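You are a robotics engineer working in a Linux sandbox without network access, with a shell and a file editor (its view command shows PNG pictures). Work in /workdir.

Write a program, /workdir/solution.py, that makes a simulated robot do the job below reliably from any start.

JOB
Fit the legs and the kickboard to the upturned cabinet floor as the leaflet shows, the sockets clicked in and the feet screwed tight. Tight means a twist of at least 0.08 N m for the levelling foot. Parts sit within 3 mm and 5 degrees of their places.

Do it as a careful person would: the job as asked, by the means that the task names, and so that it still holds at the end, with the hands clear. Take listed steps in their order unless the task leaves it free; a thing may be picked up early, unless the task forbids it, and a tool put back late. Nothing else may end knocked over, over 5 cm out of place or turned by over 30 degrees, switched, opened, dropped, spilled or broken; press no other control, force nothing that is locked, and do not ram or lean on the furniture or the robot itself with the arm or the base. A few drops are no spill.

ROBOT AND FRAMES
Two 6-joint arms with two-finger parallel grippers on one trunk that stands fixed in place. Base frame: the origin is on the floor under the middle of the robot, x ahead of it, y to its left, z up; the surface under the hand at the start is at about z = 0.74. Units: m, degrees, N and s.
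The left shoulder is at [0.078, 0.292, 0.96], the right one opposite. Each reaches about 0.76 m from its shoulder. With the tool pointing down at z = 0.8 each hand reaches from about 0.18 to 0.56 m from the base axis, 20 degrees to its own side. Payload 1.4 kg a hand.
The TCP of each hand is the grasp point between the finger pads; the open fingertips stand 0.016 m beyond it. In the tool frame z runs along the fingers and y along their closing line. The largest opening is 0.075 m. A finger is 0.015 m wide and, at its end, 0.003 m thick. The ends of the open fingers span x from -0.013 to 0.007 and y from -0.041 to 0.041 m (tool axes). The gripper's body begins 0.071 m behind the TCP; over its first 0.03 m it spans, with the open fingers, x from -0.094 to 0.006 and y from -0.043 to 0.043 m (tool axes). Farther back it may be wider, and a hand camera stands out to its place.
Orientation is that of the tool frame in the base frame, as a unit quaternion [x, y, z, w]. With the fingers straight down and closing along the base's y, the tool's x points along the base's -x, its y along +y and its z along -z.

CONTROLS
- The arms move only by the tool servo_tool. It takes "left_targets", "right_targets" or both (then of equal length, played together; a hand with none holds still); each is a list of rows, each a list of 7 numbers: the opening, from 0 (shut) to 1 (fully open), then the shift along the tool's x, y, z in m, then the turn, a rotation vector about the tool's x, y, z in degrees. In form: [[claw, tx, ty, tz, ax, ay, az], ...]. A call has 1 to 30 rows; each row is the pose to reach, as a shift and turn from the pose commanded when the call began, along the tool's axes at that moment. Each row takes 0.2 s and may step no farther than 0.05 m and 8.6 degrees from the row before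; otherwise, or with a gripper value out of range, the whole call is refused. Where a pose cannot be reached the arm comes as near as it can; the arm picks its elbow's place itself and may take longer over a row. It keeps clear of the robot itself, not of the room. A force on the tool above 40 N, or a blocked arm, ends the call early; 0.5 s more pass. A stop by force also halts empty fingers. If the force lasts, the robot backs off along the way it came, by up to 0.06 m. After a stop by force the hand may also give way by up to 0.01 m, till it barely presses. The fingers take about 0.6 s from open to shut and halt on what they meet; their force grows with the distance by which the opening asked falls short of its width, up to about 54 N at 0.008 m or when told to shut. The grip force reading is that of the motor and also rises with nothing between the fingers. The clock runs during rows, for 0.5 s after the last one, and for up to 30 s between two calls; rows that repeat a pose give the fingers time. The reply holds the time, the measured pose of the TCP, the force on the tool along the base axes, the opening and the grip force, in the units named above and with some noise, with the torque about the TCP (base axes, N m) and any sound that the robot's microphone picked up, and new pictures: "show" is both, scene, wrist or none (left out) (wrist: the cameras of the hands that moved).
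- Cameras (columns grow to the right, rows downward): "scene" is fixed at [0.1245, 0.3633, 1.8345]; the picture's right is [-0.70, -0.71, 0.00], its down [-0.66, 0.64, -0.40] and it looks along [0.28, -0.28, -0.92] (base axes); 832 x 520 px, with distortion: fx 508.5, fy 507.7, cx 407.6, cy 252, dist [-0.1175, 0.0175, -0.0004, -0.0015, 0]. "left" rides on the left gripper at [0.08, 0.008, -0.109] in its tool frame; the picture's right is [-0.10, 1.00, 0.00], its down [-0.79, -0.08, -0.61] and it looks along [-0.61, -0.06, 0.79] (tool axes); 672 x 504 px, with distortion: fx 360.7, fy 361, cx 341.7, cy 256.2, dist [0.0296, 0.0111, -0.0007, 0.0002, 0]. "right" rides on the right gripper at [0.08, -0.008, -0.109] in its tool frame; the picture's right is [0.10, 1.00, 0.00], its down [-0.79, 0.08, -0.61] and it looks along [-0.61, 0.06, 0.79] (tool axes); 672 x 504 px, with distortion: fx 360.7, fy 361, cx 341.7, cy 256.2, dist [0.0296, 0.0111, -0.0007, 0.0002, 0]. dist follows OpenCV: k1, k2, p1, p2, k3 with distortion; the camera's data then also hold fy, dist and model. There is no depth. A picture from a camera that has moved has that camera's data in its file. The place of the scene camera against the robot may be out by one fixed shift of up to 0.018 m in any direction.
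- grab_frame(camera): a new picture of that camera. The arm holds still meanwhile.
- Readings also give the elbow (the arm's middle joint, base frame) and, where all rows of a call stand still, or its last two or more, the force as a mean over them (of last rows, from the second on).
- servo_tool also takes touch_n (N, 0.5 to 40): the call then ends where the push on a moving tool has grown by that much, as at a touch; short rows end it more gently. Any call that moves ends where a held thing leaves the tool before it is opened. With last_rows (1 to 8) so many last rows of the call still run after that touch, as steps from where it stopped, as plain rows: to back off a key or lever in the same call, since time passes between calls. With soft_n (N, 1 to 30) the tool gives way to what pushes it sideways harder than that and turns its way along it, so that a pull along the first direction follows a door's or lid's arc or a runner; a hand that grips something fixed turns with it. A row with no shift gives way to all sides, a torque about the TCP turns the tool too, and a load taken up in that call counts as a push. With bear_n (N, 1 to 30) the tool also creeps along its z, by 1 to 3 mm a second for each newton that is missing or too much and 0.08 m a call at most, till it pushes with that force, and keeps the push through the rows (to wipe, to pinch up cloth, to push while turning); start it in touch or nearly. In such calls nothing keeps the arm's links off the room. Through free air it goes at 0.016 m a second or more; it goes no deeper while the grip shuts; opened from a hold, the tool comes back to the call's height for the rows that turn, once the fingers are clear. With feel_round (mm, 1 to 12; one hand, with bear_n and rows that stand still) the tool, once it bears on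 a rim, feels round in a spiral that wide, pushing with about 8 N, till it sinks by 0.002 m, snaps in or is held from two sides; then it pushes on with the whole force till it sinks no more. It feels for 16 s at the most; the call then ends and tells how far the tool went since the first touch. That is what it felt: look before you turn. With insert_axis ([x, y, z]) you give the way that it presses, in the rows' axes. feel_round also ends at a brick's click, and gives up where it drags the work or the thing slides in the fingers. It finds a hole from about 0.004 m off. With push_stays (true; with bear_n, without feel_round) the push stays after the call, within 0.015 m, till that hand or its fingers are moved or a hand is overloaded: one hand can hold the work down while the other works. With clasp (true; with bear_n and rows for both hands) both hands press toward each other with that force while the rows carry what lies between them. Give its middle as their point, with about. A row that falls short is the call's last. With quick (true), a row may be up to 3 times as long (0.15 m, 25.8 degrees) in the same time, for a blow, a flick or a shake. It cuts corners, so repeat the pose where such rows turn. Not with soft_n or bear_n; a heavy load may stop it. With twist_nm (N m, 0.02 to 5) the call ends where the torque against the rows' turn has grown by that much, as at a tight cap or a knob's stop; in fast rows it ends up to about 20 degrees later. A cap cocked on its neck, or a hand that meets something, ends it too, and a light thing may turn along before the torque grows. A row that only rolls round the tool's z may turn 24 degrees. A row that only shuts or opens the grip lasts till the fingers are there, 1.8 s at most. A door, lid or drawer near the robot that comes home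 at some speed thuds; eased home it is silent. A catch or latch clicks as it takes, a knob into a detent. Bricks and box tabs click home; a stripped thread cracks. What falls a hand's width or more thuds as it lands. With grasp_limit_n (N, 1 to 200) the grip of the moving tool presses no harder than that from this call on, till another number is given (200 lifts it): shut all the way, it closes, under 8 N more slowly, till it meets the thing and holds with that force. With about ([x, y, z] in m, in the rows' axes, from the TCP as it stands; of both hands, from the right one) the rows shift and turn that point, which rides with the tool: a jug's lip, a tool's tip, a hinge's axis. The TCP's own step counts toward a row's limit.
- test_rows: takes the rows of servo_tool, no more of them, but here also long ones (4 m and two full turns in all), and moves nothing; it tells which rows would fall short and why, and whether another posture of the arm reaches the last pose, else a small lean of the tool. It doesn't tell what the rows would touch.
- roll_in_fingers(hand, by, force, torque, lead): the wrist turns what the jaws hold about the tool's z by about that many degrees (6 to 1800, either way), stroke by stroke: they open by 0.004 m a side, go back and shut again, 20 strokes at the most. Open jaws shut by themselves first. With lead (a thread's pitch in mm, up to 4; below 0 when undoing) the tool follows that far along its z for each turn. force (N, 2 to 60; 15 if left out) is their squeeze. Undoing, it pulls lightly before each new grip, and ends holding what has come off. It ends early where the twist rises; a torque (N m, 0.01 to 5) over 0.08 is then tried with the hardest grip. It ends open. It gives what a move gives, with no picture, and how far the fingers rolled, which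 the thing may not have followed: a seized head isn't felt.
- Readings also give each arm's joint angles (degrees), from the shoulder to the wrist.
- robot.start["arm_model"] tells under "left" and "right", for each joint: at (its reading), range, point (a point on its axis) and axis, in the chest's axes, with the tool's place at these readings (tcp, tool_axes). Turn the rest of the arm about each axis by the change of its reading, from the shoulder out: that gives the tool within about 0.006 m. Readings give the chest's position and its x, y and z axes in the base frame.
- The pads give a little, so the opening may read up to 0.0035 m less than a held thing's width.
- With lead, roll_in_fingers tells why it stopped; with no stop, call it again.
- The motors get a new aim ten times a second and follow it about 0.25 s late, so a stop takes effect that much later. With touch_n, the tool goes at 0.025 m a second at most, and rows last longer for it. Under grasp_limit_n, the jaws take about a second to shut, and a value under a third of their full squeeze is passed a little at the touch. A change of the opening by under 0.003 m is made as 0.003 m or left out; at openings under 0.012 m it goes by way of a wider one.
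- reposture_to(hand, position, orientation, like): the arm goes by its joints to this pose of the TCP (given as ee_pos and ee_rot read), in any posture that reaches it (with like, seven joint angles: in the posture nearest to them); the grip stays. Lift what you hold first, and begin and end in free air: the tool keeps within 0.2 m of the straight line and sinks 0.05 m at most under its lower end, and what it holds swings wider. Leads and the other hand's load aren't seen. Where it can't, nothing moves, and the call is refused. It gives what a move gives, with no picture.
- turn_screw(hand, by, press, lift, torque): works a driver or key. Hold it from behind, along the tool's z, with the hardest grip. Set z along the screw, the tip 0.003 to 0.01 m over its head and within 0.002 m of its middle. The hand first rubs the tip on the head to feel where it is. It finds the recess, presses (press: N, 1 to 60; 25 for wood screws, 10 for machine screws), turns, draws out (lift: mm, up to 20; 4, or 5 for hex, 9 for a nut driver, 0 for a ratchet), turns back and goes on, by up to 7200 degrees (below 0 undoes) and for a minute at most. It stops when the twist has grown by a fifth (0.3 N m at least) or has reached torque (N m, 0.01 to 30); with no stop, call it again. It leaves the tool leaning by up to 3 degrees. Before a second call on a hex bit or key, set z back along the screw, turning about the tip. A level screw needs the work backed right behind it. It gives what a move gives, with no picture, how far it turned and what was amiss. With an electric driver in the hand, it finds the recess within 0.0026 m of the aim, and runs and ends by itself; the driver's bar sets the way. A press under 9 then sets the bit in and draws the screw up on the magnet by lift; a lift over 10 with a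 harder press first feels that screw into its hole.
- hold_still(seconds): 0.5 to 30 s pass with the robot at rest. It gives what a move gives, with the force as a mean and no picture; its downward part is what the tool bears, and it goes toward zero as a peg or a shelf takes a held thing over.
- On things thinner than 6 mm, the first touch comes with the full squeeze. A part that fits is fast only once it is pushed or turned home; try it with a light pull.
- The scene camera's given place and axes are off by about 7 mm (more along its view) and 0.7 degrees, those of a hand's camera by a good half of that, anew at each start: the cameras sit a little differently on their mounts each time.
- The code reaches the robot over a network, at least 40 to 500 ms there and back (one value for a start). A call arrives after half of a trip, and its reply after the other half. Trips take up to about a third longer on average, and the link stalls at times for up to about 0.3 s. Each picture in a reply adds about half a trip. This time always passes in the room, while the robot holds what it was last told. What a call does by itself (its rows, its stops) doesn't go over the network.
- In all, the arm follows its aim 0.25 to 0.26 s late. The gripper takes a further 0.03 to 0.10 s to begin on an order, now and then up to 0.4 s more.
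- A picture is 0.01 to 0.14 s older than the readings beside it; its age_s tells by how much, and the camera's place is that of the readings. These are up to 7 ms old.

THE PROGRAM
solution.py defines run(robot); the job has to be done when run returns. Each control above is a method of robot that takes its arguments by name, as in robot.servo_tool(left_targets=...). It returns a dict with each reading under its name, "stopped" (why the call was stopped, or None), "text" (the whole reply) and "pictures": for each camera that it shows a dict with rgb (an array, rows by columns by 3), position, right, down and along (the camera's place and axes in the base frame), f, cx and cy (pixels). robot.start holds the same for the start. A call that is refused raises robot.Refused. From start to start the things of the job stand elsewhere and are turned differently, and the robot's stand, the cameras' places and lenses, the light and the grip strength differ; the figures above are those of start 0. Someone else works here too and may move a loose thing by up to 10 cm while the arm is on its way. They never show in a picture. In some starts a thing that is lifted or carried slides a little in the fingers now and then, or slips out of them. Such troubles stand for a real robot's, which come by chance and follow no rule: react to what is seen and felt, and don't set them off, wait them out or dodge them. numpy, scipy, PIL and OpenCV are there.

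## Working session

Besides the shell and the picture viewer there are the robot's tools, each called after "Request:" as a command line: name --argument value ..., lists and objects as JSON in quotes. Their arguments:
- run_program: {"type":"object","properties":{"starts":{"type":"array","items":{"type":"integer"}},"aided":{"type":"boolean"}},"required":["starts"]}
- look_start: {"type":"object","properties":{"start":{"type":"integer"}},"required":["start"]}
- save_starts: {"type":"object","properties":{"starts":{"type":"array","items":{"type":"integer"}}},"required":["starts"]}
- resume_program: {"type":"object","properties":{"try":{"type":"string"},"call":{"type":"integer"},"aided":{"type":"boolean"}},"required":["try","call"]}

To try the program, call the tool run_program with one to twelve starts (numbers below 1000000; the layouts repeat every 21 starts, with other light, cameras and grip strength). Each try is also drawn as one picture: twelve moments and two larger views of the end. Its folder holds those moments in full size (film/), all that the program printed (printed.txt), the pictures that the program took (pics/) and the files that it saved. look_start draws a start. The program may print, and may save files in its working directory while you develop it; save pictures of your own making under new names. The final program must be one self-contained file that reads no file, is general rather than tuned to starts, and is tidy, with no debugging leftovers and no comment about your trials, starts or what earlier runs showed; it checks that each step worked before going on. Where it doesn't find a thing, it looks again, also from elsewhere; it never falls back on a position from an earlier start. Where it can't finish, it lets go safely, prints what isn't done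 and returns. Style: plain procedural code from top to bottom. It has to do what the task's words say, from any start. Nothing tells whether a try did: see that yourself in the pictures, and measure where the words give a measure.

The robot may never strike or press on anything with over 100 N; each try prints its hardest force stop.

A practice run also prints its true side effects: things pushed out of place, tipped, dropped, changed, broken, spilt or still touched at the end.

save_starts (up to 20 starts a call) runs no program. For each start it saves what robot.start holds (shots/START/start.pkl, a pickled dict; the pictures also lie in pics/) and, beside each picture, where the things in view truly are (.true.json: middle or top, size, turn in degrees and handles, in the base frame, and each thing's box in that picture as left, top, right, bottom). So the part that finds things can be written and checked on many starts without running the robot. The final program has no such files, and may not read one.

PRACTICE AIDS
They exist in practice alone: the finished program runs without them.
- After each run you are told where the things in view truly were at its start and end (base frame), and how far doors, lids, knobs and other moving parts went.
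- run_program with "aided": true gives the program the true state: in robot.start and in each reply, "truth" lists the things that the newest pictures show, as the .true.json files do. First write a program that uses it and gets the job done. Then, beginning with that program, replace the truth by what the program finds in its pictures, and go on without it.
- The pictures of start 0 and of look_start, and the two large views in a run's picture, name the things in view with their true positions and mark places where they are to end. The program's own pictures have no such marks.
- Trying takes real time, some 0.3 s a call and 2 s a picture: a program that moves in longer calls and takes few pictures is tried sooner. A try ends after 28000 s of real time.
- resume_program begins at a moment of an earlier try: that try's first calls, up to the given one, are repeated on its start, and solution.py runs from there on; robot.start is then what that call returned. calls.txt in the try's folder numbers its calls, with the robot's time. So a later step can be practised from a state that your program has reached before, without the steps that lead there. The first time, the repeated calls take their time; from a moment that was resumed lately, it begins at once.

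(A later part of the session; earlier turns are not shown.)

Request:
run_program --starts '[105,106,107,108,109,112,116,118,119,122,124,125]' --aided false

```text
start 105: the program ran to its end; ended at 2243 s after 890 calls; force stops 0; side effects: none; picture: runs/049_start105/film.png
truly, at the start (base frame, m): cabinet floor middle [0.317, 0.049, 0.748], turned -93.0 degrees; cabinet leg middle [0.508, 0.284, 0.787], turned 170.0 degrees; cabinet leg middle [0.565, 0.135, 0.787], turned 162.0 degrees; cabinet leg middle [0.429, 0.325, 0.787], turned -28.0 degrees; cabinet leg middle [0.339, 0.521, 0.787], turned -50.0 degrees; plinth clip middle [0.285, -0.186, 0.748], turned -20.0 degrees; plinth clip middle [0.561, -0.202, 0.748], turned -12.0 degrees; green kickboard middle [0.509, 0.03, 0.803], turned -90.0 degrees; leg socket middle [0.214, 0.35, 0.759], turned 32.0 degrees; levelling foot middle [0.574, -0.118, 0.772], turned 23.0 degrees; leg socket middle [0.28, 0.447, 0.759], turned 91.0 degrees; levelling foot middle [0.342, -0.32, 0.772], turned -163.0 degrees; leg socket middle [0.348, 0.312, 0.759], turned 150.0 degrees; leg socket middle [0.45, 0.465, 0.759], turned 35.0 degrees; levelling foot middle [0.393, -0.145, 0.772], turned -37.0 degrees
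truly, at the end (base frame, m): cabinet floor middle [0.317, 0.049, 0.748], turned -93.0 degrees; cabinet leg middle [0.374, 0.161, 0.808], turned 177.0 degrees; cabinet leg middle [0.235, -0.062, 0.809], turned 174.0 degrees; cabinet leg middle [0.362, -0.069, 0.808], turned -93.0 degrees; cabinet leg middle [0.248, 0.167, 0.808], turned -95.0 degrees; plinth clip middle [0.384, 0.16, 0.792], turned -94.0 degrees; plinth clip middle [0.372, -0.07, 0.792], turned -94.0 degrees; green kickboard middle [0.41, 0.043, 0.814], turned -93.0 degrees; leg socket middle [0.236, -0.062, 0.765], turned -3.0 degrees; levelling foot middle [0.248, 0.167, 0.858], turned 85.0 degrees; leg socket middle [0.248, 0.167, 0.765], turned 87.0 degrees; levelling foot middle [0.362, -0.069, 0.858], turned -123.0 degrees; leg socket middle [0.363, -0.069, 0.765], turned 87.0 degrees; levelling foot middle [0.235, -0.062, 0.858], turned -154.0 degrees; leg socket middle [0.374, 0.161, 0.765], turned -3.0 degrees; levelling foot middle [0.374, 0.161, 0.858], turned -4.0 degrees
Trouble: the board doesn't go down on the clips.
All parts are fitted.

start 106: the program ran to its end; ended at 1968 s after 815 calls; force stops 0; side effects: none; picture: runs/049_start106/film.png
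truly, at the start (base frame, m): cabinet floor middle [0.381, 0.108, 0.748], turned -94.0 degrees; cabinet leg middle [0.285, 0.553, 0.787], turned 142.0 degrees; cabinet leg middle [0.555, 0.337, 0.787], turned 167.0 degrees; cabinet leg middle [0.402, 0.452, 0.787], turned 172.0 degrees; cabinet leg middle [0.58, 0.415, 0.787], turned 6.0 degrees; plinth clip middle [0.264, -0.141, 0.748], turned -78.0 degrees; plinth clip middle [0.635, -0.241, 0.748], turned 151.0 degrees; green kickboard middle [0.559, 0.13, 0.803], turned -90.0 degrees; leg socket middle [0.408, 0.361, 0.759], turned 23.0 degrees; levelling foot middle [0.616, -0.025, 0.772], turned -91.0 degrees; leg socket middle [0.298, 0.431, 0.759], turned -108.0 degrees; levelling foot middle [0.409, -0.296, 0.772], turned -68.0 degrees; leg socket middle [0.652, 0.271, 0.759], turned 153.0 degrees; levelling foot middle [0.522, -0.301, 0.772], turned 83.0 degrees; leg socket middle [0.699, 0.521, 0.759], turned -164.0 degrees; levelling foot middle [0.368, -0.142, 0.772], turned 87.0 degrees
truly, at the end (base frame, m): cabinet floor middle [0.381, 0.108, 0.748], turned -93.0 degrees; cabinet leg middle [0.3, -0.003, 0.809], turned 84.0 degrees; cabinet leg middle [0.439, 0.22, 0.809], turned 87.0 degrees; cabinet leg middle [0.426, -0.01, 0.809], turned 87.0 degrees; plinth clip middle [0.449, 0.219, 0.792], turned -94.0 degrees; plinth clip middle [0.436, -0.011, 0.792], turned -93.0 degrees; green kickboard middle [0.474, 0.102, 0.813], turned -93.0 degrees; leg socket middle [0.44, 0.22, 0.765], turned -3.0 degrees; levelling foot middle [0.44, 0.22, 0.858], turned -2.0 degrees; leg socket middle [0.313, 0.227, 0.765], turned 177.0 degrees; levelling foot middle [0.3, -0.003, 0.858], turned -38.0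 degrees; leg socket middle [0.427, -0.01, 0.765], turned 177.0 degrees; levelling foot middle [0.426, -0.011, 0.858], turned 86.0 degrees; leg socket middle [0.3, -0.003, 0.765], turned 87.0 degrees; levelling foot middle [0.312, 0.227, 0.858], turned 114.0 degrees
All parts are fitted.

start 107: the program ran to its end; ended at 2113 s after 842 calls; force stops 0; side effects: none; picture: runs/049_start107/film.png
truly, at the start (base frame, m): cabinet floor middle [0.419, 0.135, 0.748], turned -83.0 degrees; cabinet leg middle [0.675, 0.282, 0.787], turned -104.0 degrees; cabinet leg middle [0.602, 0.454, 0.787], turned 177.0 degrees; cabinet leg middle [0.412, 0.594, 0.787], turned 108.0 degrees; cabinet leg middle [0.672, 0.421, 0.787], turned -153.0 degrees; plinth clip middle [0.323, -0.297, 0.748], turned -101.0 degrees; plinth clip middle [0.326, -0.209, 0.748], turned 114.0 degrees; green kickboard middle [0.609, 0.13, 0.803], turned -90.0 degrees; leg socket middle [0.61, 0.566, 0.759], turned -144.0 degrees; levelling foot middle [0.415, -0.303, 0.772], turned 179.0 degrees; leg socket middle [0.35, 0.497, 0.759], turned -81.0 degrees; levelling foot middle [0.365, -0.1, 0.772], turned 22.0 degrees; leg socket middle [0.517, 0.415, 0.759], turned 53.0 degrees; levelling foot middle [0.557, -0.301, 0.772], turned -36.0 degrees; leg socket middle [0.509, 0.518, 0.759], turned 23.0 degrees; levelling foot middle [0.664, -0.262, 0.772], turned -47.0 degrees
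truly, at the end (base frame, m): cabinet floor middle [0.419, 0.135, 0.748], turned -83.0 degrees; cabinet leg middle [0.331, 0.242, 0.809], turned -175.0 degrees; cabinet leg middle [0.457, 0.256, 0.808], turned 95.0 degrees; cabinet leg middle [0.357, 0.012, 0.809], turned 4.0 degrees; cabinet leg middle [0.483, 0.027, 0.808], turned 97.0 degrees; plinth clip middle [0.467, 0.257, 0.792], turned -83.0 degrees; plinth clip middle [0.493, 0.028, 0.792], turned -83.0 degrees; green kickboard middle [0.511, 0.146, 0.814], turned -83.0 degrees; leg socket middle [0.331, 0.241, 0.765], turned 97.0 degrees; levelling foot middle [0.357, 0.012, 0.858], turned -147.0 degrees; leg socket middle [0.358, 0.012, 0.765], turned -173.0 degrees; levelling foot middle [0.457, 0.256, 0.858], turned 65.0 degrees; leg socket middle [0.484, 0.027, 0.765], turned 7.0 degrees; levelling foot middle [0.483, 0.027, 0.858], turned 69.0 degrees; leg socket middle [0.457, 0.256, 0.765], turned 7.0 degrees; levelling foot middle [0.331, 0.242, 0.859], turned 28.0 degrees
All parts are fitted.

start 108: the program ran to its end; ended at 1945 s after 858 calls; force stops 0; side effects: none; picture: runs/049_start108/film.png
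truly, at the start (base frame, m): cabinet floor middle [0.43, 0.08, 0.748], turned -90.0 degrees; cabinet leg middle [0.688, 0.168, 0.787], turned 151.0 degrees; cabinet leg middle [0.681, 0.384, 0.787], turned 151.0 degrees; cabinet leg middle [0.358, 0.543, 0.787], turned 21.0 degrees; cabinet leg middle [0.401, 0.426, 0.787], turned -60.0 degrees; plinth clip middle [0.369, -0.245, 0.748], turned 7.0 degrees; plinth clip middle [0.284, -0.206, 0.748], turned -36.0 degrees; green kickboard middle [0.609, 0.08, 0.803], turned -90.0 degrees; leg socket middle [0.5, 0.549, 0.759], turned 121.0 degrees; levelling foot middle [0.484, -0.125, 0.772], turned 51.0 degrees; leg socket middle [0.397, 0.334, 0.759], turned -59.0 degrees; levelling foot middle [0.69, -0.094, 0.772], turned -87.0 degrees; leg socket middle [0.72, 0.25, 0.759], turned 175.0 degrees; levelling foot middle [0.475, -0.365, 0.772], turned -132.0 degrees; leg socket middle [0.328, 0.445, 0.759], turned 8.0 degrees; levelling foot middle [0.656, -0.285, 0.772], turned -75.0 degrees
truly, at the end (base frame, m): cabinet floor middle [0.429, 0.08, 0.748], turned -90.0 degrees; cabinet leg middle [0.482, -0.034, 0.808], turned -180.0 degrees; cabinet leg middle [0.354, 0.195, 0.809], turned 178.0 degrees; cabinet leg middle [0.355, -0.035, 0.809], turned -93.0 degrees; cabinet leg middle [0.48, 0.196, 0.808], turned -90.0 degrees; plinth clip middle [0.49, 0.196, 0.792], turned -90.0 degrees; plinth clip middle [0.491, -0.034, 0.792], turned -90.0 degrees; green kickboard middle [0.522, 0.081, 0.814], turned -90.0 degrees; leg socket middle [0.48, 0.196, 0.765], turned 90.0 degrees; levelling foot middle [0.482, -0.034, 0.858], turned 0.0 degrees; leg socket middle [0.355, -0.035, 0.765], turned -90.0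 degrees; levelling foot middle [0.48, 0.196, 0.858], turned -90.0 degrees; leg socket middle [0.482, -0.034, 0.765], turned 90.0 degrees; levelling foot middle [0.355, -0.035, 0.858], turned -93.0 degrees; leg socket middle [0.354, 0.195, 0.765], turned 0.0 degrees; levelling foot middle [0.354, 0.195, 0.858], turned -2.0 degrees
All parts are fitted.

start 109: the program ran to its end; ended at 1949 s after 841 calls; force stops 0; side effects: none; picture: runs/049_start109/film.png
truly, at the start (base frame, m): cabinet floor middle [0.434, 0.091, 0.748], turned 91.0 degrees; cabinet leg middle [0.278, 0.305, 0.787], turned 10.0 degrees; cabinet leg middle [0.603, 0.293, 0.787], turned -38.0 degrees; cabinet leg middle [0.668, 0.393, 0.787], turned 42.0 degrees; cabinet leg middle [0.666, 0.293, 0.787], turned 130.0 degrees; plinth clip middle [0.422, -0.186, 0.748], turned -126.0 degrees; plinth clip middle [0.663, -0.277, 0.748], turned 136.0 degrees; green kickboard middle [0.609, 0.08, 0.803], turned -90.0 degrees; leg socket middle [0.35, 0.33, 0.759], turned -86.0 degrees; levelling foot middle [0.506, -0.339, 0.772], turned 84.0 degrees; leg socket middle [0.333, 0.551, 0.759], turned -167.0 degrees; levelling foot middle [0.298, -0.229, 0.772], turned -67.0 degrees; leg socket middle [0.459, 0.321, 0.759], turned -106.0 degrees; levelling foot middle [0.432, -0.342, 0.772], turned -95.0 degrees; leg socket middle [0.371, 0.417, 0.759], turned -83.0 degrees; levelling foot middle [0.687, -0.131, 0.772], turned 95.0 degrees
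truly, at the end (base frame, m): cabinet floor middle [0.434, 0.091, 0.748], turned 91.0 degrees; cabinet leg middle [0.385, -0.025, 0.808], turned 0.0 degrees; cabinet leg middle [0.511, -0.022, 0.808], turned -2.0 degrees; cabinet leg middle [0.381, 0.205, 0.808], turned 91.0 degrees; cabinet leg middle [0.507, 0.208, 0.808], turned 88.0 degrees; plinth clip middle [0.371, 0.205, 0.792], turned 91.0 degrees; green kickboard middle [0.341, 0.09, 0.813], turned 91.0 degrees; leg socket middle [0.38, 0.205, 0.765], turned -89.0 degrees; levelling foot middle [0.511, -0.022, 0.858], turned 57.0 degrees; levelling foot middle [0.381, 0.205, 0.858], turned -90.0 degrees; leg socket middle [0.511, -0.022, 0.765], turned -89.0 degrees; levelling foot middle [0.385, -0.025, 0.858], turned -60.0 degrees; leg socket middle [0.507, 0.208, 0.765], turned -89.0 degrees; levelling foot middle [0.507, 0.208, 0.858], turned 61.0 degrees
All parts are fitted.

start 112: the program ran to its end; ended at 2144 s after 971 calls; force stops 0; side effects: none; picture: runs/049_start112/film.png
truly, at the start (base frame, m): cabinet floor middle [0.461, 0.073, 0.748], turned -88.0 degrees; cabinet leg middle [0.642, 0.311, 0.787], turned -131.0 degrees; cabinet leg middle [0.37, 0.417, 0.787], turned -139.0 degrees; cabinet leg middle [0.569, 0.35, 0.787], turned -72.0 degrees; cabinet leg middle [0.746, 0.228, 0.787], turned -138.0 degrees; plinth clip middle [0.453, -0.193, 0.748], turned 89.0 degrees; plinth clip middle [0.448, -0.324, 0.748], turned -170.0 degrees; green kickboard middle [0.659, 0.08, 0.803], turned -90.0 degrees; leg socket middle [0.679, 0.423, 0.759], turned 44.0 degrees; levelling foot middle [0.337, -0.123, 0.772], turned 25.0 degrees; leg socket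 middle [0.387, 0.318, 0.759], turned 163.0 degrees; levelling foot middle [0.44, -0.112, 0.772], turned -39.0 degrees; leg socket middle [0.489, 0.329, 0.759], turned -54.0 degrees; levelling foot middle [0.546, -0.364, 0.772], turned -10.0 degrees; leg socket middle [0.508, 0.488, 0.759], turned 60.0 degrees; levelling foot middle [0.352, -0.282, 0.772], turned -114.0 degrees
truly, at the end (base frame, m): cabinet floor middle [0.461, 0.074, 0.748], turned -88.0 degrees; cabinet leg middle [0.516, -0.039, 0.808], turned -178.0 degrees; cabinet leg middle [0.382, 0.186, 0.808], turned -180.0 degrees; cabinet leg middle [0.509, 0.191, 0.808], turned -88.0 degrees; cabinet leg middle [0.39, -0.043, 0.809], turned 89.0 degrees; plinth clip middle [0.518, 0.191, 0.792], turned -90.0 degrees; plinth clip middle [0.526, -0.039, 0.792], turned -90.0 degrees; green kickboard middle [0.554, 0.076, 0.814], turned -88.0 degrees; leg socket middle [0.517, -0.039, 0.765], turned -88.0 degrees; levelling foot middle [0.382, 0.186, 0.858], turned 61.0 degrees; leg socket middle [0.39, -0.043, 0.765], turned 92.0 degrees; levelling foot middle [0.509, 0.191, 0.858], turned 62.0 degrees; leg socket middle [0.382, 0.186, 0.765], turned -88.0 degrees; levelling foot middle [0.39, -0.043, 0.858], turned -1.0 degrees; leg socket middle [0.509, 0.191, 0.765], turned 2.0 degrees; levelling foot middle [0.516, -0.039, 0.858], turned -147.0 degrees
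Trouble: a foot isn't where it was.
All parts are fitted.

start 116: the program ran to its end; ended at 5218 s after 1643 calls; force stops 0; side effects: none; picture: runs/049_start116/film.png
truly, at the start (base frame, m): cabinet floor middle [0.339, -0.006, 0.748], turned -88.0 degrees; cabinet leg middle [0.59, 0.279, 0.787], turned -59.0 degrees; cabinet leg middle [0.432, 0.317, 0.787], turned 66.0 degrees; cabinet leg middle [0.333, 0.432, 0.787], turned 78.0 degrees; cabinet leg middle [0.585, 0.064, 0.787], turned -92.0 degrees; plinth clip middle [0.271, -0.256, 0.748], turned -80.0 degrees; plinth clip middle [0.23, -0.349, 0.748], turned -92.0 degrees; green kickboard middle [0.509, 0.03, 0.803], turned -90.0 degrees; leg socket middle [0.292, 0.323, 0.759], turned -129.0 degrees; levelling foot middle [0.211, -0.085, 0.772], turned -124.0 degrees; leg socket middle [0.432, 0.417, 0.759], turned 121.0 degrees; levelling foot middle [0.308, -0.395, 0.772], turned -17.0 degrees; leg socket middle [0.576, 0.386, 0.759], turned 74.0 degrees; levelling foot middle [0.388, -0.406, 0.772], turned -8.0 degrees; leg socket middle [0.224, 0.471, 0.759], turned -31.0 degrees; levelling foot middle [0.58, -0.29, 0.772], turned 157.0 degrees
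truly, at the end (base frame, m): cabinet floor middle [0.339, -0.006, 0.748], turned -87.0 degrees; cabinet leg middle [0.386, 0.111, 0.809], turned -90.0 degrees; cabinet leg middle [0.27, -0.126, 0.809], turned 3.0 degrees; cabinet leg middle [0.258, 0.105, 0.809], turned 3.0 degrees; cabinet leg middle [0.396, -0.12, 0.809], turned -87.0 degrees; plinth clip middle [0.406, -0.119, 0.792], turned -87.0 degrees; plinth clip middle [0.28, -0.363, 0.758], turned -139.0 degrees; green kickboard middle [0.509, 0.03, 0.803], turned -90.0 degrees; leg socket middle [0.27, -0.125, 0.766], turned -177.0 degrees; levelling foot middle [0.211, -0.085, 0.772], turned -124.0 degrees; leg socket middle [0.386, 0.111, 0.765], turned 93.0 degrees; levelling foot middle [0.367, -0.042, 0.788], turned 46.0 degrees; leg socket middle [0.396, -0.119, 0.765], turned 3.0 degrees; levelling foot middle [0.388, -0.406, 0.772], turned -8.0 degrees; leg socket middle [0.259, 0.105, 0.765], turned -177.0 degrees; levelling foot middle [0.58, -0.29, 0.772], turned 157.0 degrees
Trouble: the right arm was stopped: stopped in row 8 (right hand): the held thing left the tool; the commanded pose is now the measured one.
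Trouble: a clip isn't to be found.
Trouble: a clip isn't to be found.
Trouble: a clip isn't to be found.
Trouble: a clip isn't to be found.
Trouble: a clip isn't to be found.
Trouble: a clip isn't to be found.
Trouble: a clip isn't to be found.
Trouble: a clip isn't to be found.
Trouble: a clip isn't to be found.
Trouble: a clip isn't to be found.
Trouble: a clip isn't to be found.
Trouble: a clip isn't to be found.
Not done: 1 x clip not fitted, 4 x foot not fitted, 1 x board not fitted.

start 118: the program ran to its end; ended at 2003 s after 902 calls; force stops 0; side effects: none; picture: runs/049_start118/film.png
truly, at the start (base frame, m): cabinet floor middle [0.431, 0.104, 0.748], turned -88.0 degrees; cabinet leg middle [0.666, 0.1, 0.787], turned -125.0 degrees; cabinet leg middle [0.74, 0.328, 0.787], turned -61.0 degrees; cabinet leg middle [0.467, 0.335, 0.787], turned 159.0 degrees; cabinet leg middle [0.617, 0.509, 0.787], turned -12.0 degrees; plinth clip middle [0.461, -0.373, 0.748], turned 170.0 degrees; plinth clip middle [0.556, -0.34, 0.748], turned 120.0 degrees; green kickboard middle [0.609, 0.08, 0.803], turned -90.0 degrees; leg socket middle [0.386, 0.558, 0.759], turned -145.0 degrees; levelling foot middle [0.64, -0.338, 0.772], turned -71.0 degrees; leg socket middle [0.336, 0.421, 0.759], turned -71.0 degrees; levelling foot middle [0.664, -0.207, 0.772], turned 153.0 degrees; leg socket middle [0.588, 0.368, 0.759], turned -126.0 degrees; levelling foot middle [0.316, -0.336, 0.772], turned -9.0 degrees; leg socket middle [0.497, 0.505, 0.759], turned 98.0 degrees; levelling foot middle [0.371, -0.162, 0.772], turned 115.0 degrees
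truly, at the end (base frame, m): cabinet floor middle [0.43, 0.105, 0.748], turned -87.0 degrees; cabinet leg middle [0.476, 0.222, 0.808], turned -177.0 degrees; cabinet leg middle [0.35, 0.216, 0.809], turned -1.0 degrees; cabinet leg middle [0.361, -0.014, 0.809], turned 90.0 degrees; cabinet leg middle [0.487, -0.008, 0.809], turned 3.0 degrees; plinth clip middle [0.497, -0.007, 0.792], turned -87.0 degrees; plinth clip middle [0.486, 0.223, 0.792], turned -88.0 degrees; green kickboard middle [0.523, 0.109, 0.814], turned -87.0 degrees; leg socket middle [0.477, 0.222, 0.765], turned -177.0 degrees; levelling foot middle [0.487, -0.008, 0.858], turned 2.0 degrees; leg socket middle [0.35, 0.216, 0.765], turned -87.0 degrees; levelling foot middle [0.35, 0.216, 0.858], turned -164.0 degrees; leg socket middle [0.487, -0.008, 0.765], turned -177.0 degrees; levelling foot middle [0.361, -0.014, 0.858], turned 30.0 degrees; leg socket middle [0.361, -0.014, 0.765], turned 3.0 degrees; levelling foot middle [0.476, 0.222, 0.858], turned 93.0 degrees
All parts are fitted.

start 119: the program ran to its end; ended at 2013 s after 857 calls; force stops 0; side effects: none; picture: runs/049_start119/film.png
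truly, at the start (base frame, m): cabinet floor middle [0.364, -0.006, 0.748], turned -91.0 degrees; cabinet leg middle [0.678, 0.014, 0.787], turned -8.0 degrees; cabinet leg middle [0.608, 0.257, 0.787], turned 70.0 degrees; cabinet leg middle [0.744, 0.248, 0.787], turned 60.0 degrees; cabinet leg middle [0.461, 0.363, 0.787], turned 105.0 degrees; plinth clip middle [0.283, -0.434, 0.748], turned 10.0 degrees; plinth clip middle [0.514, -0.414, 0.748], turned 115.0 degrees; green kickboard middle [0.559, 0.03, 0.803], turned -90.0 degrees; leg socket middle [0.294, 0.355, 0.759], turned 52.0 degrees; levelling foot middle [0.277, -0.288, 0.772], turned 49.0 degrees; leg socket middle [0.605, 0.441, 0.759], turned -88.0 degrees; levelling foot middle [0.365, -0.402, 0.772], turned -39.0 degrees; leg socket middle [0.429, 0.257, 0.759], turned -1.0 degrees; levelling foot middle [0.625, -0.227, 0.772], turned 173.0 degrees; leg socket middle [0.391, 0.478, 0.759], turned -126.0 degrees; levelling foot middle [0.63, -0.112, 0.772], turned 125.0 degrees
truly, at the end (base frame, m): cabinet floor middle [0.365, -0.006, 0.748], turned -91.0 degrees; cabinet leg middle [0.415, -0.121, 0.809], turned 89.0 degrees; cabinet leg middle [0.417, 0.109, 0.809], turned -1.0 degrees; cabinet leg middle [0.291, 0.11, 0.809], turned 87.0 degrees; cabinet leg middle [0.288, -0.12, 0.808], turned -2.0 degrees; plinth clip middle [0.425, -0.121, 0.792], turned -91.0 degrees; plinth clip middle [0.427, 0.109, 0.792], turned -90.0 degrees; green kickboard middle [0.458, -0.005, 0.814], turned -91.0 degrees; leg socket middle [0.418, 0.109, 0.765], turned -1.0 degrees; levelling foot middle [0.288, -0.12, 0.858], turned 87.0 degrees; leg socket middle [0.415, -0.121, 0.765], turned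 179.0 degrees; levelling foot middle [0.415, -0.12, 0.858], turned -1.0 degrees; leg socket middle [0.288, -0.12, 0.765], turned -1.0 degrees; levelling foot middle [0.418, 0.109, 0.858], turned -150.0 degrees; leg socket middle [0.291, 0.11, 0.765], turned 179.0 degrees; levelling foot middle [0.291, 0.11, 0.858], turned 116.0 degrees
All parts are fitted.

start 122: the program ran to its end; ended at 2117 s after 770 calls; force stops 0; side effects: none; picture: runs/049_start122/film.png
truly, at the start (base frame, m): cabinet floor middle [0.439, -0.021, 0.748], turned -96.0 degrees; cabinet leg middle [0.447, 0.359, 0.787], turned -102.0 degrees; cabinet leg middle [0.452, 0.219, 0.787], turned 2.0 degrees; cabinet leg middle [0.569, 0.35, 0.787], turned 27.0 degrees; cabinet leg middle [0.426, 0.44, 0.787], turned 0.0 degrees; plinth clip middle [0.398, -0.341, 0.748], turned -68.0 degrees; plinth clip middle [0.317, -0.292, 0.748], turned 172.0 degrees; green kickboard middle [0.609, -0.02, 0.803], turned -90.0 degrees; leg socket middle [0.529, 0.266, 0.759], turned 54.0 degrees; levelling foot middle [0.457, -0.259, 0.783], turned -41.0 degrees; leg socket middle [0.811, 0.247, 0.759], turned -73.0 degrees; levelling foot middle [0.665, -0.316, 0.772], turned -29.0 degrees; leg socket middle [0.327, 0.284, 0.759], turned -138.0 degrees; levelling foot middle [0.372, -0.448, 0.772], turned 4.0 degrees; leg socket middle [0.7, 0.145, 0.759], turned -77.0 degrees; levelling foot middle [0.476, -0.454, 0.772], turned 130.0 degrees
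truly, at the end (base frame, m): cabinet floor middle [0.438, -0.021, 0.748], turned -96.0 degrees; cabinet leg middle [0.447, 0.359, 0.787], turned -102.0 degrees; cabinet leg middle [0.452, 0.219, 0.787], turned 2.0 degrees; cabinet leg middle [0.569, 0.35, 0.787], turned 27.0 degrees; cabinet leg middle [0.426, 0.44, 0.787], turned 0.0 degrees; plinth clip middle [0.398, -0.341, 0.748], turned -68.0 degrees; plinth clip middle [0.317, -0.292, 0.748], turned 172.0 degrees; green kickboard middle [0.609, -0.02, 0.803], turned -90.0 degrees; levelling foot middle [0.457, -0.259, 0.783], turned -41.0 degrees; leg socket middle [0.826, 0.246, 0.759], turned -74.0 degrees; levelling foot middle [0.665, -0.316, 0.772], turned -29.0 degrees; levelling foot middle [0.372, -0.448, 0.772], turned 4.0 degrees; leg socket middle [0.479, -0.141, 0.766], turned -6.0 degrees; levelling foot middle [0.476, -0.454, 0.772], turned 130.0 degrees
Trouble: the fingers missed the socket.
Trouble: the fingers missed the socket.
Trouble: the fingers missed the socket.
Trouble: no hand can take a socket to its place.
Trouble: no hand can take a socket to its place.
Trouble: no hand can take a socket to its place.
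Trouble: no hand can take a socket to its place.
Trouble: no hand can take a socket to its place.
Trouble: no hand can take a socket to its place.
Trouble: no hand can take a socket to its place.
Trouble: no hand can take a socket to its place.
Trouble: no hand can take a socket to its place.
Trouble: no hand can take a socket to its place.
Not done: 1 x socket not fitted, 4 x leg not fitted, 2 x clip not fitted, 4 x foot not fitted, 1 x board not fitted.

start 124: the program ran to its end; ended at 2104 s after 895 calls; force stops 0; side effects: none; picture: runs/049_start124/film.png
truly, at the start (base frame, m): cabinet floor middle [0.414, 0.028, 0.748], turned -91.0 degrees; cabinet leg middle [0.332, 0.364, 0.787], turned -95.0 degrees; cabinet leg middle [0.689, 0.331, 0.787], turned -147.0 degrees; cabinet leg middle [0.441, 0.282, 0.787], turned 121.0 degrees; cabinet leg middle [0.599, 0.262, 0.787], turned -156.0 degrees; plinth clip middle [0.402, -0.234, 0.748], turned -58.0 degrees; plinth clip middle [0.334, -0.377, 0.748], turned 17.0 degrees; green kickboard middle [0.609, 0.03, 0.803], turned -90.0 degrees; leg socket middle [0.348, 0.298, 0.759], turned -100.0 degrees; levelling foot middle [0.297, -0.2, 0.772], turned -101.0 degrees; leg socket middle [0.442, 0.452, 0.759], turned -46.0 degrees; levelling foot middle [0.66, -0.356, 0.772], turned -21.0 degrees; leg socket middle [0.539, 0.335, 0.759], turned -92.0 degrees; levelling foot middle [0.486, -0.393, 0.772], turned 57.0 degrees; leg socket middle [0.536, 0.445, 0.759], turned -170.0 degrees; levelling foot middle [0.676, -0.044, 0.772], turned 117.0 degrees
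truly, at the end (base frame, m): cabinet floor middle [0.414, 0.027, 0.748], turned -91.0 degrees; cabinet leg middle [0.338, -0.087, 0.808], turned 177.0 degrees; cabinet leg middle [0.464, -0.088, 0.808], turned 179.0 degrees; cabinet leg middle [0.341, 0.143, 0.809], turned 87.0 degrees; cabinet leg middle [0.467, 0.141, 0.808], turned 179.0 degrees; plinth clip middle [0.477, 0.141, 0.792], turned -91.0 degrees; plinth clip middle [0.474, -0.088, 0.792], turned -91.0 degrees; green kickboard middle [0.507, 0.026, 0.814], turned -91.0 degrees; leg socket middle [0.338, -0.087, 0.765], turned -91.0 degrees; levelling foot middle [0.338, -0.087, 0.858], turned -94.0 degrees; leg socket middle [0.341, 0.143, 0.765], turned -91.0 degrees; levelling foot middle [0.467, 0.141, 0.858], turned 0.0 degrees; leg socket middle [0.465, -0.089, 0.765], turned -91.0 degrees; levelling foot middle [0.464, -0.088, 0.858], turned 149.0 degrees; leg socket middle [0.468, 0.141, 0.765], turned 179.0 degrees; levelling foot middle [0.341, 0.143, 0.858], turned 57.0 degrees
Trouble: a foot isn't where it was.
All parts are fitted.

start 125: the program ran to its end; ended at 2007 s after 893 calls; force stops 0; side effects: none; picture: runs/049_start125/film.png
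truly, at the start (base frame, m): cabinet floor middle [0.432, 0.029, 0.748], turned 84.0 degrees; cabinet leg middle [0.774, 0.143, 0.787], turned 12.0 degrees; cabinet leg middle [0.303, 0.263, 0.787], turned 150.0 degrees; cabinet leg middle [0.477, 0.442, 0.787], turned 78.0 degrees; cabinet leg middle [0.512, 0.324, 0.787], turned 157.0 degrees; plinth clip middle [0.376, -0.392, 0.748], turned 12.0 degrees; plinth clip middle [0.303, -0.244, 0.748], turned 136.0 degrees; green kickboard middle [0.609, 0.03, 0.803], turned -90.0 degrees; leg socket middle [0.631, 0.29, 0.759], turned -149.0 degrees; levelling foot middle [0.669, -0.189, 0.772], turned 64.0 degrees; leg socket middle [0.656, 0.437, 0.759], turned -11.0 degrees; levelling foot middle [0.518, -0.404, 0.772], turned -167.0 degrees; leg socket middle [0.735, 0.06, 0.759], turned -32.0 degrees; levelling foot middle [0.688, -0.313, 0.772], turned 89.0 degrees; leg socket middle [0.37, 0.365, 0.759], turned -51.0 degrees; levelling foot middle [0.415, -0.243, 0.772], turned 142.0 degrees
truly, at the end (base frame, m): cabinet floor middle [0.433, 0.029, 0.748], turned 84.0 degrees; cabinet leg middle [0.494, -0.094, 0.808], turned -99.0 degrees; cabinet leg middle [0.394, 0.148, 0.808], turned 83.0 degrees; cabinet leg middle [0.369, -0.081, 0.809], turned -6.0 degrees; cabinet leg middle [0.52, 0.134, 0.809], turned 172.0 degrees; plinth clip middle [0.357, -0.081, 0.792], turned 89.0 degrees; plinth clip middle [0.382, 0.149, 0.792], turned 88.0 degrees; green kickboard middle [0.337, 0.035, 0.813], turned 84.0 degrees; leg socket middle [0.52, 0.134, 0.765], turned 84.0 degrees; levelling foot middle [0.394, 0.148, 0.858], turned 147.0 degrees; leg socket middle [0.494, -0.094, 0.765], turned -6.0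 degrees; levelling foot middle [0.369, -0.081, 0.858], turned -97.0 degrees; leg socket middle [0.368, -0.08, 0.765], turned -96.0 degrees; levelling foot middle [0.494, -0.094, 0.858], turned 46.0 degrees; leg socket middle [0.394, 0.149, 0.765], turned -96.0 degrees; levelling foot middle [0.52, 0.133, 0.858], turned 112.0 degrees
All parts are fitted.
```

```bash
cd /workdir; cat runs/049_start116/printed.txt | cut -c1-220 | head -150
```

```text
Trouble: the right arm was stopped: stopped in row 8 (right hand): the held thing left the tool; the commanded pose is now the measured one.
Trouble: a clip isn't to be found.
Trouble: a clip isn't to be found.
Trouble: a clip isn't to be found.
Trouble: a clip isn't to be found.
Trouble: a clip isn't to be found.
Trouble: a clip isn't to be found.
Trouble: a clip isn't to be found.
Trouble: a clip isn't to be found.
Trouble: a clip isn't to be found.
Trouble: a clip isn't to be found.
Trouble: a clip isn't to be found.
Trouble: a clip isn't to be found.
Not done: 1 x clip not fitted, 4 x foot not fitted, 1 x board not fitted.
```

View /workdir/runs/049_start116/film.png

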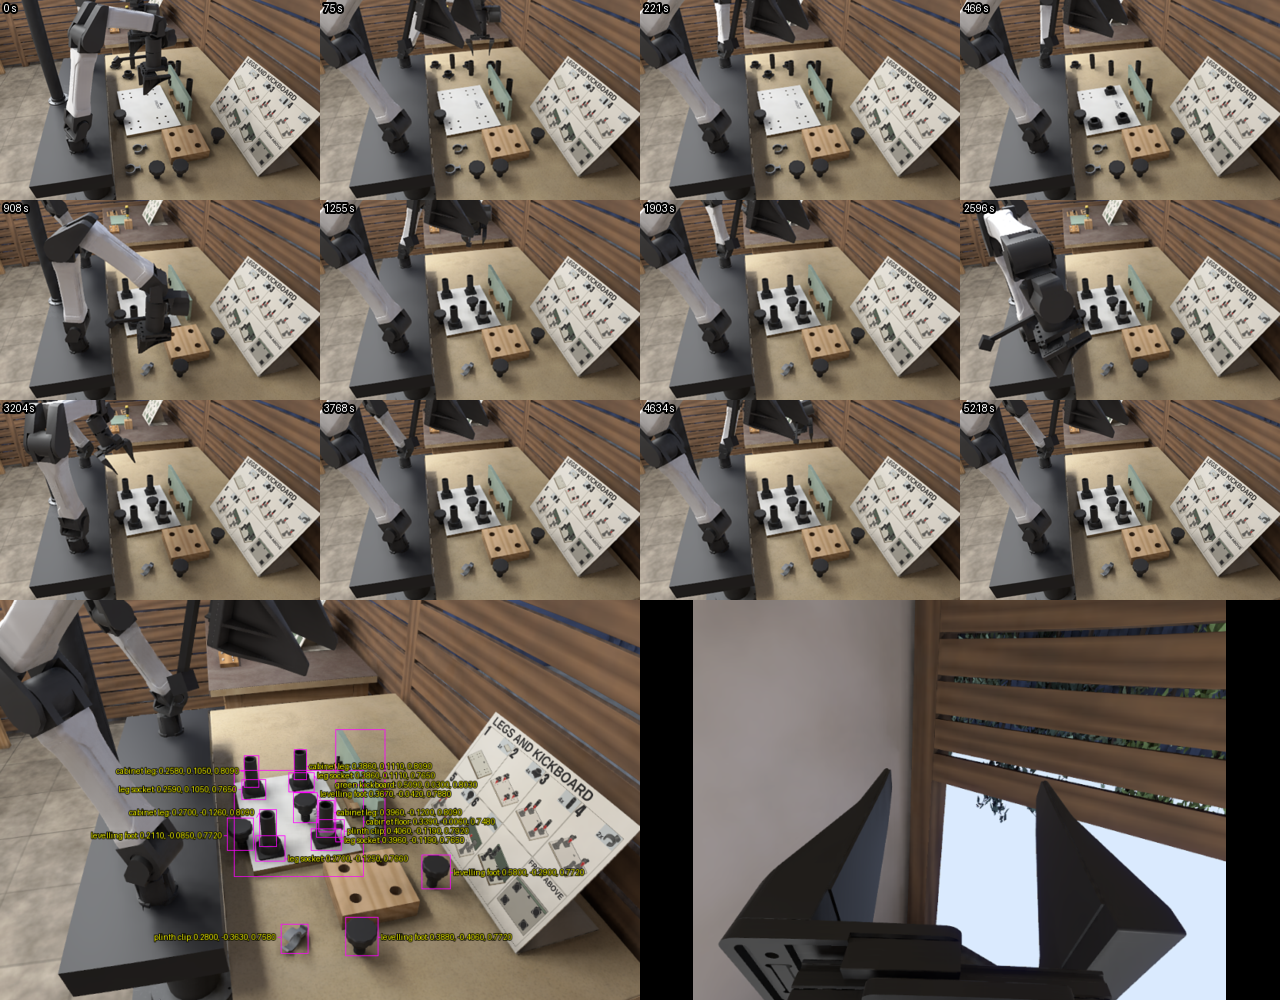

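View /workdir/runs/049_start122/film.png

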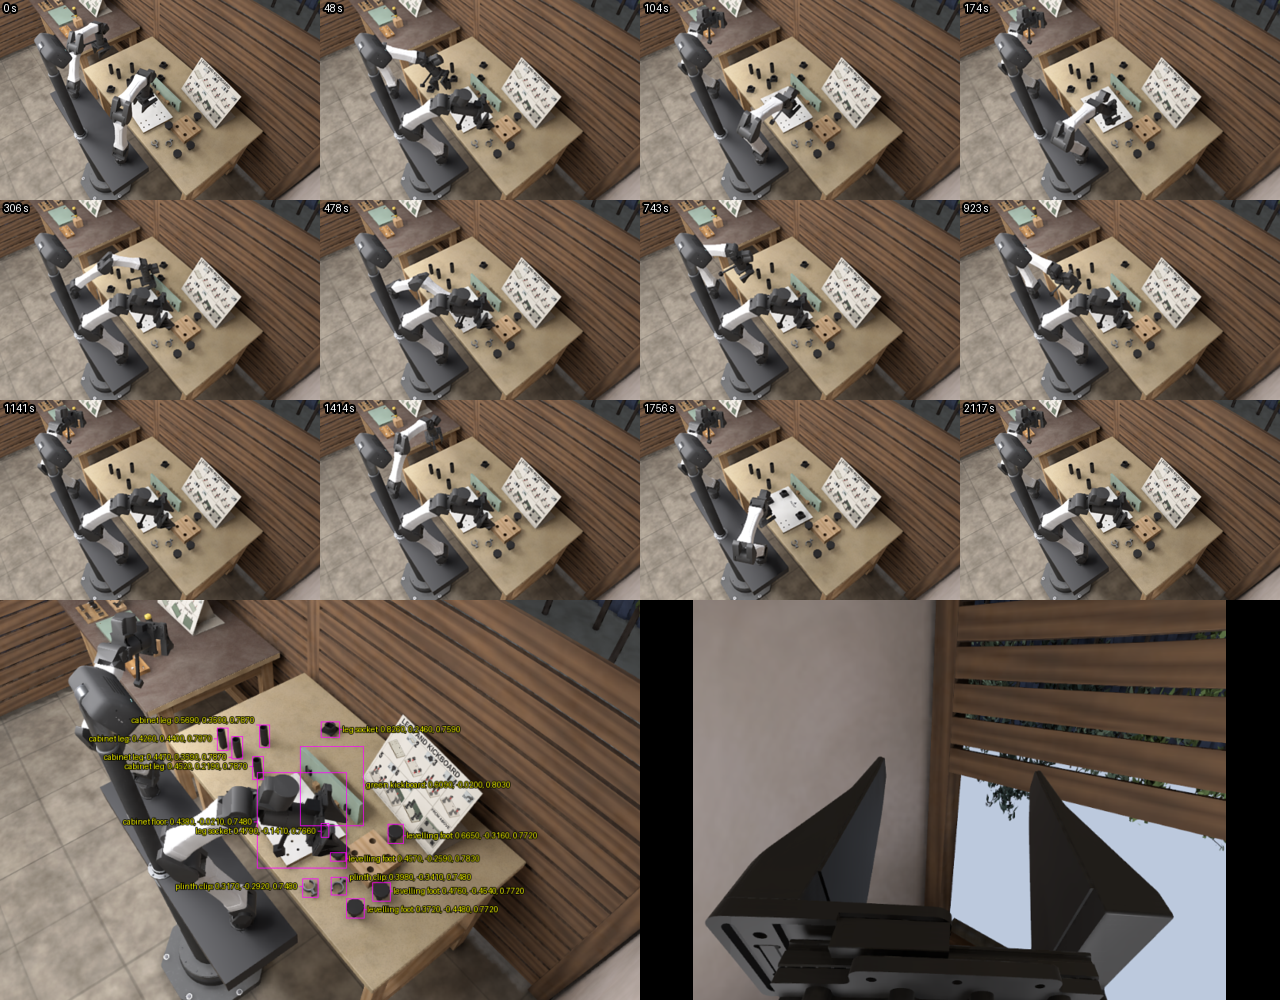

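```bash
cd /workdir; ls runs/049_start116 runs/049_start122; wc runs/049_start116/out.txt runs/049_start122/out.txt
```

```text
batch 033 (aided 4,5,6,8,10,11,13,14,15,16,17,20): 8 ok; 11 failed; 15,17,20 died in survey (OOM with 12 parallel? 4 GB sandbox)
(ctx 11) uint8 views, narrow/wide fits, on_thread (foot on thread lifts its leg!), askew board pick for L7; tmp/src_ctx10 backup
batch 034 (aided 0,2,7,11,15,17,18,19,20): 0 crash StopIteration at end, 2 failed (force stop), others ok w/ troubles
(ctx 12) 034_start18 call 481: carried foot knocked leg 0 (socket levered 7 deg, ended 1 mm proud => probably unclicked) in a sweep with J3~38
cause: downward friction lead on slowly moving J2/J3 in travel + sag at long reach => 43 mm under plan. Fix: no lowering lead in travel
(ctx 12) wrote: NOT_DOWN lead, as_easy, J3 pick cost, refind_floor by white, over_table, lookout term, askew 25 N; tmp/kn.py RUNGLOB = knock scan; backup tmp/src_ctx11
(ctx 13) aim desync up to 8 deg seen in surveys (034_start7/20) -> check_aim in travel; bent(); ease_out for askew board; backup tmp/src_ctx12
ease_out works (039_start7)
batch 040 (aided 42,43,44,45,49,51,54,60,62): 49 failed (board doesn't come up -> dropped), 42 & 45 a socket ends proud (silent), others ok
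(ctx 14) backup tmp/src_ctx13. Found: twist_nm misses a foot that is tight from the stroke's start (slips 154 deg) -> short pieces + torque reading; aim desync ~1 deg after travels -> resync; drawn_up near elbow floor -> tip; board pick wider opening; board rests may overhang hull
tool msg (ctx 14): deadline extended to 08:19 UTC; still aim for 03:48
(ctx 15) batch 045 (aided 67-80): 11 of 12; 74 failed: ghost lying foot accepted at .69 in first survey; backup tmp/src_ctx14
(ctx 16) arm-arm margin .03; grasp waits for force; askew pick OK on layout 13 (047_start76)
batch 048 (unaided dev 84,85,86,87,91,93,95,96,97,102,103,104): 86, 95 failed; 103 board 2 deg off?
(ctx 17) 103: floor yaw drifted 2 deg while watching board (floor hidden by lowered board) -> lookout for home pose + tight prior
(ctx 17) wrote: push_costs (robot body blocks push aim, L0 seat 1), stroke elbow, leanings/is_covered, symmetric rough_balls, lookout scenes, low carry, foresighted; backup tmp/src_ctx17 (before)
runs/049_start116:
calls.txt
film
film.png
fits
log.pkl
out.txt
pics
printed.txt
solution.py

runs/049_start122:
calls.txt
film
film.png
fits
log.pkl
out.txt
pics
printed.txt
solution.py
  7022  70647 364245 runs/049_start116/out.txt
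   723  12406  60076 runs/049_start122/out.txt
  7745  83053 424321 total
```

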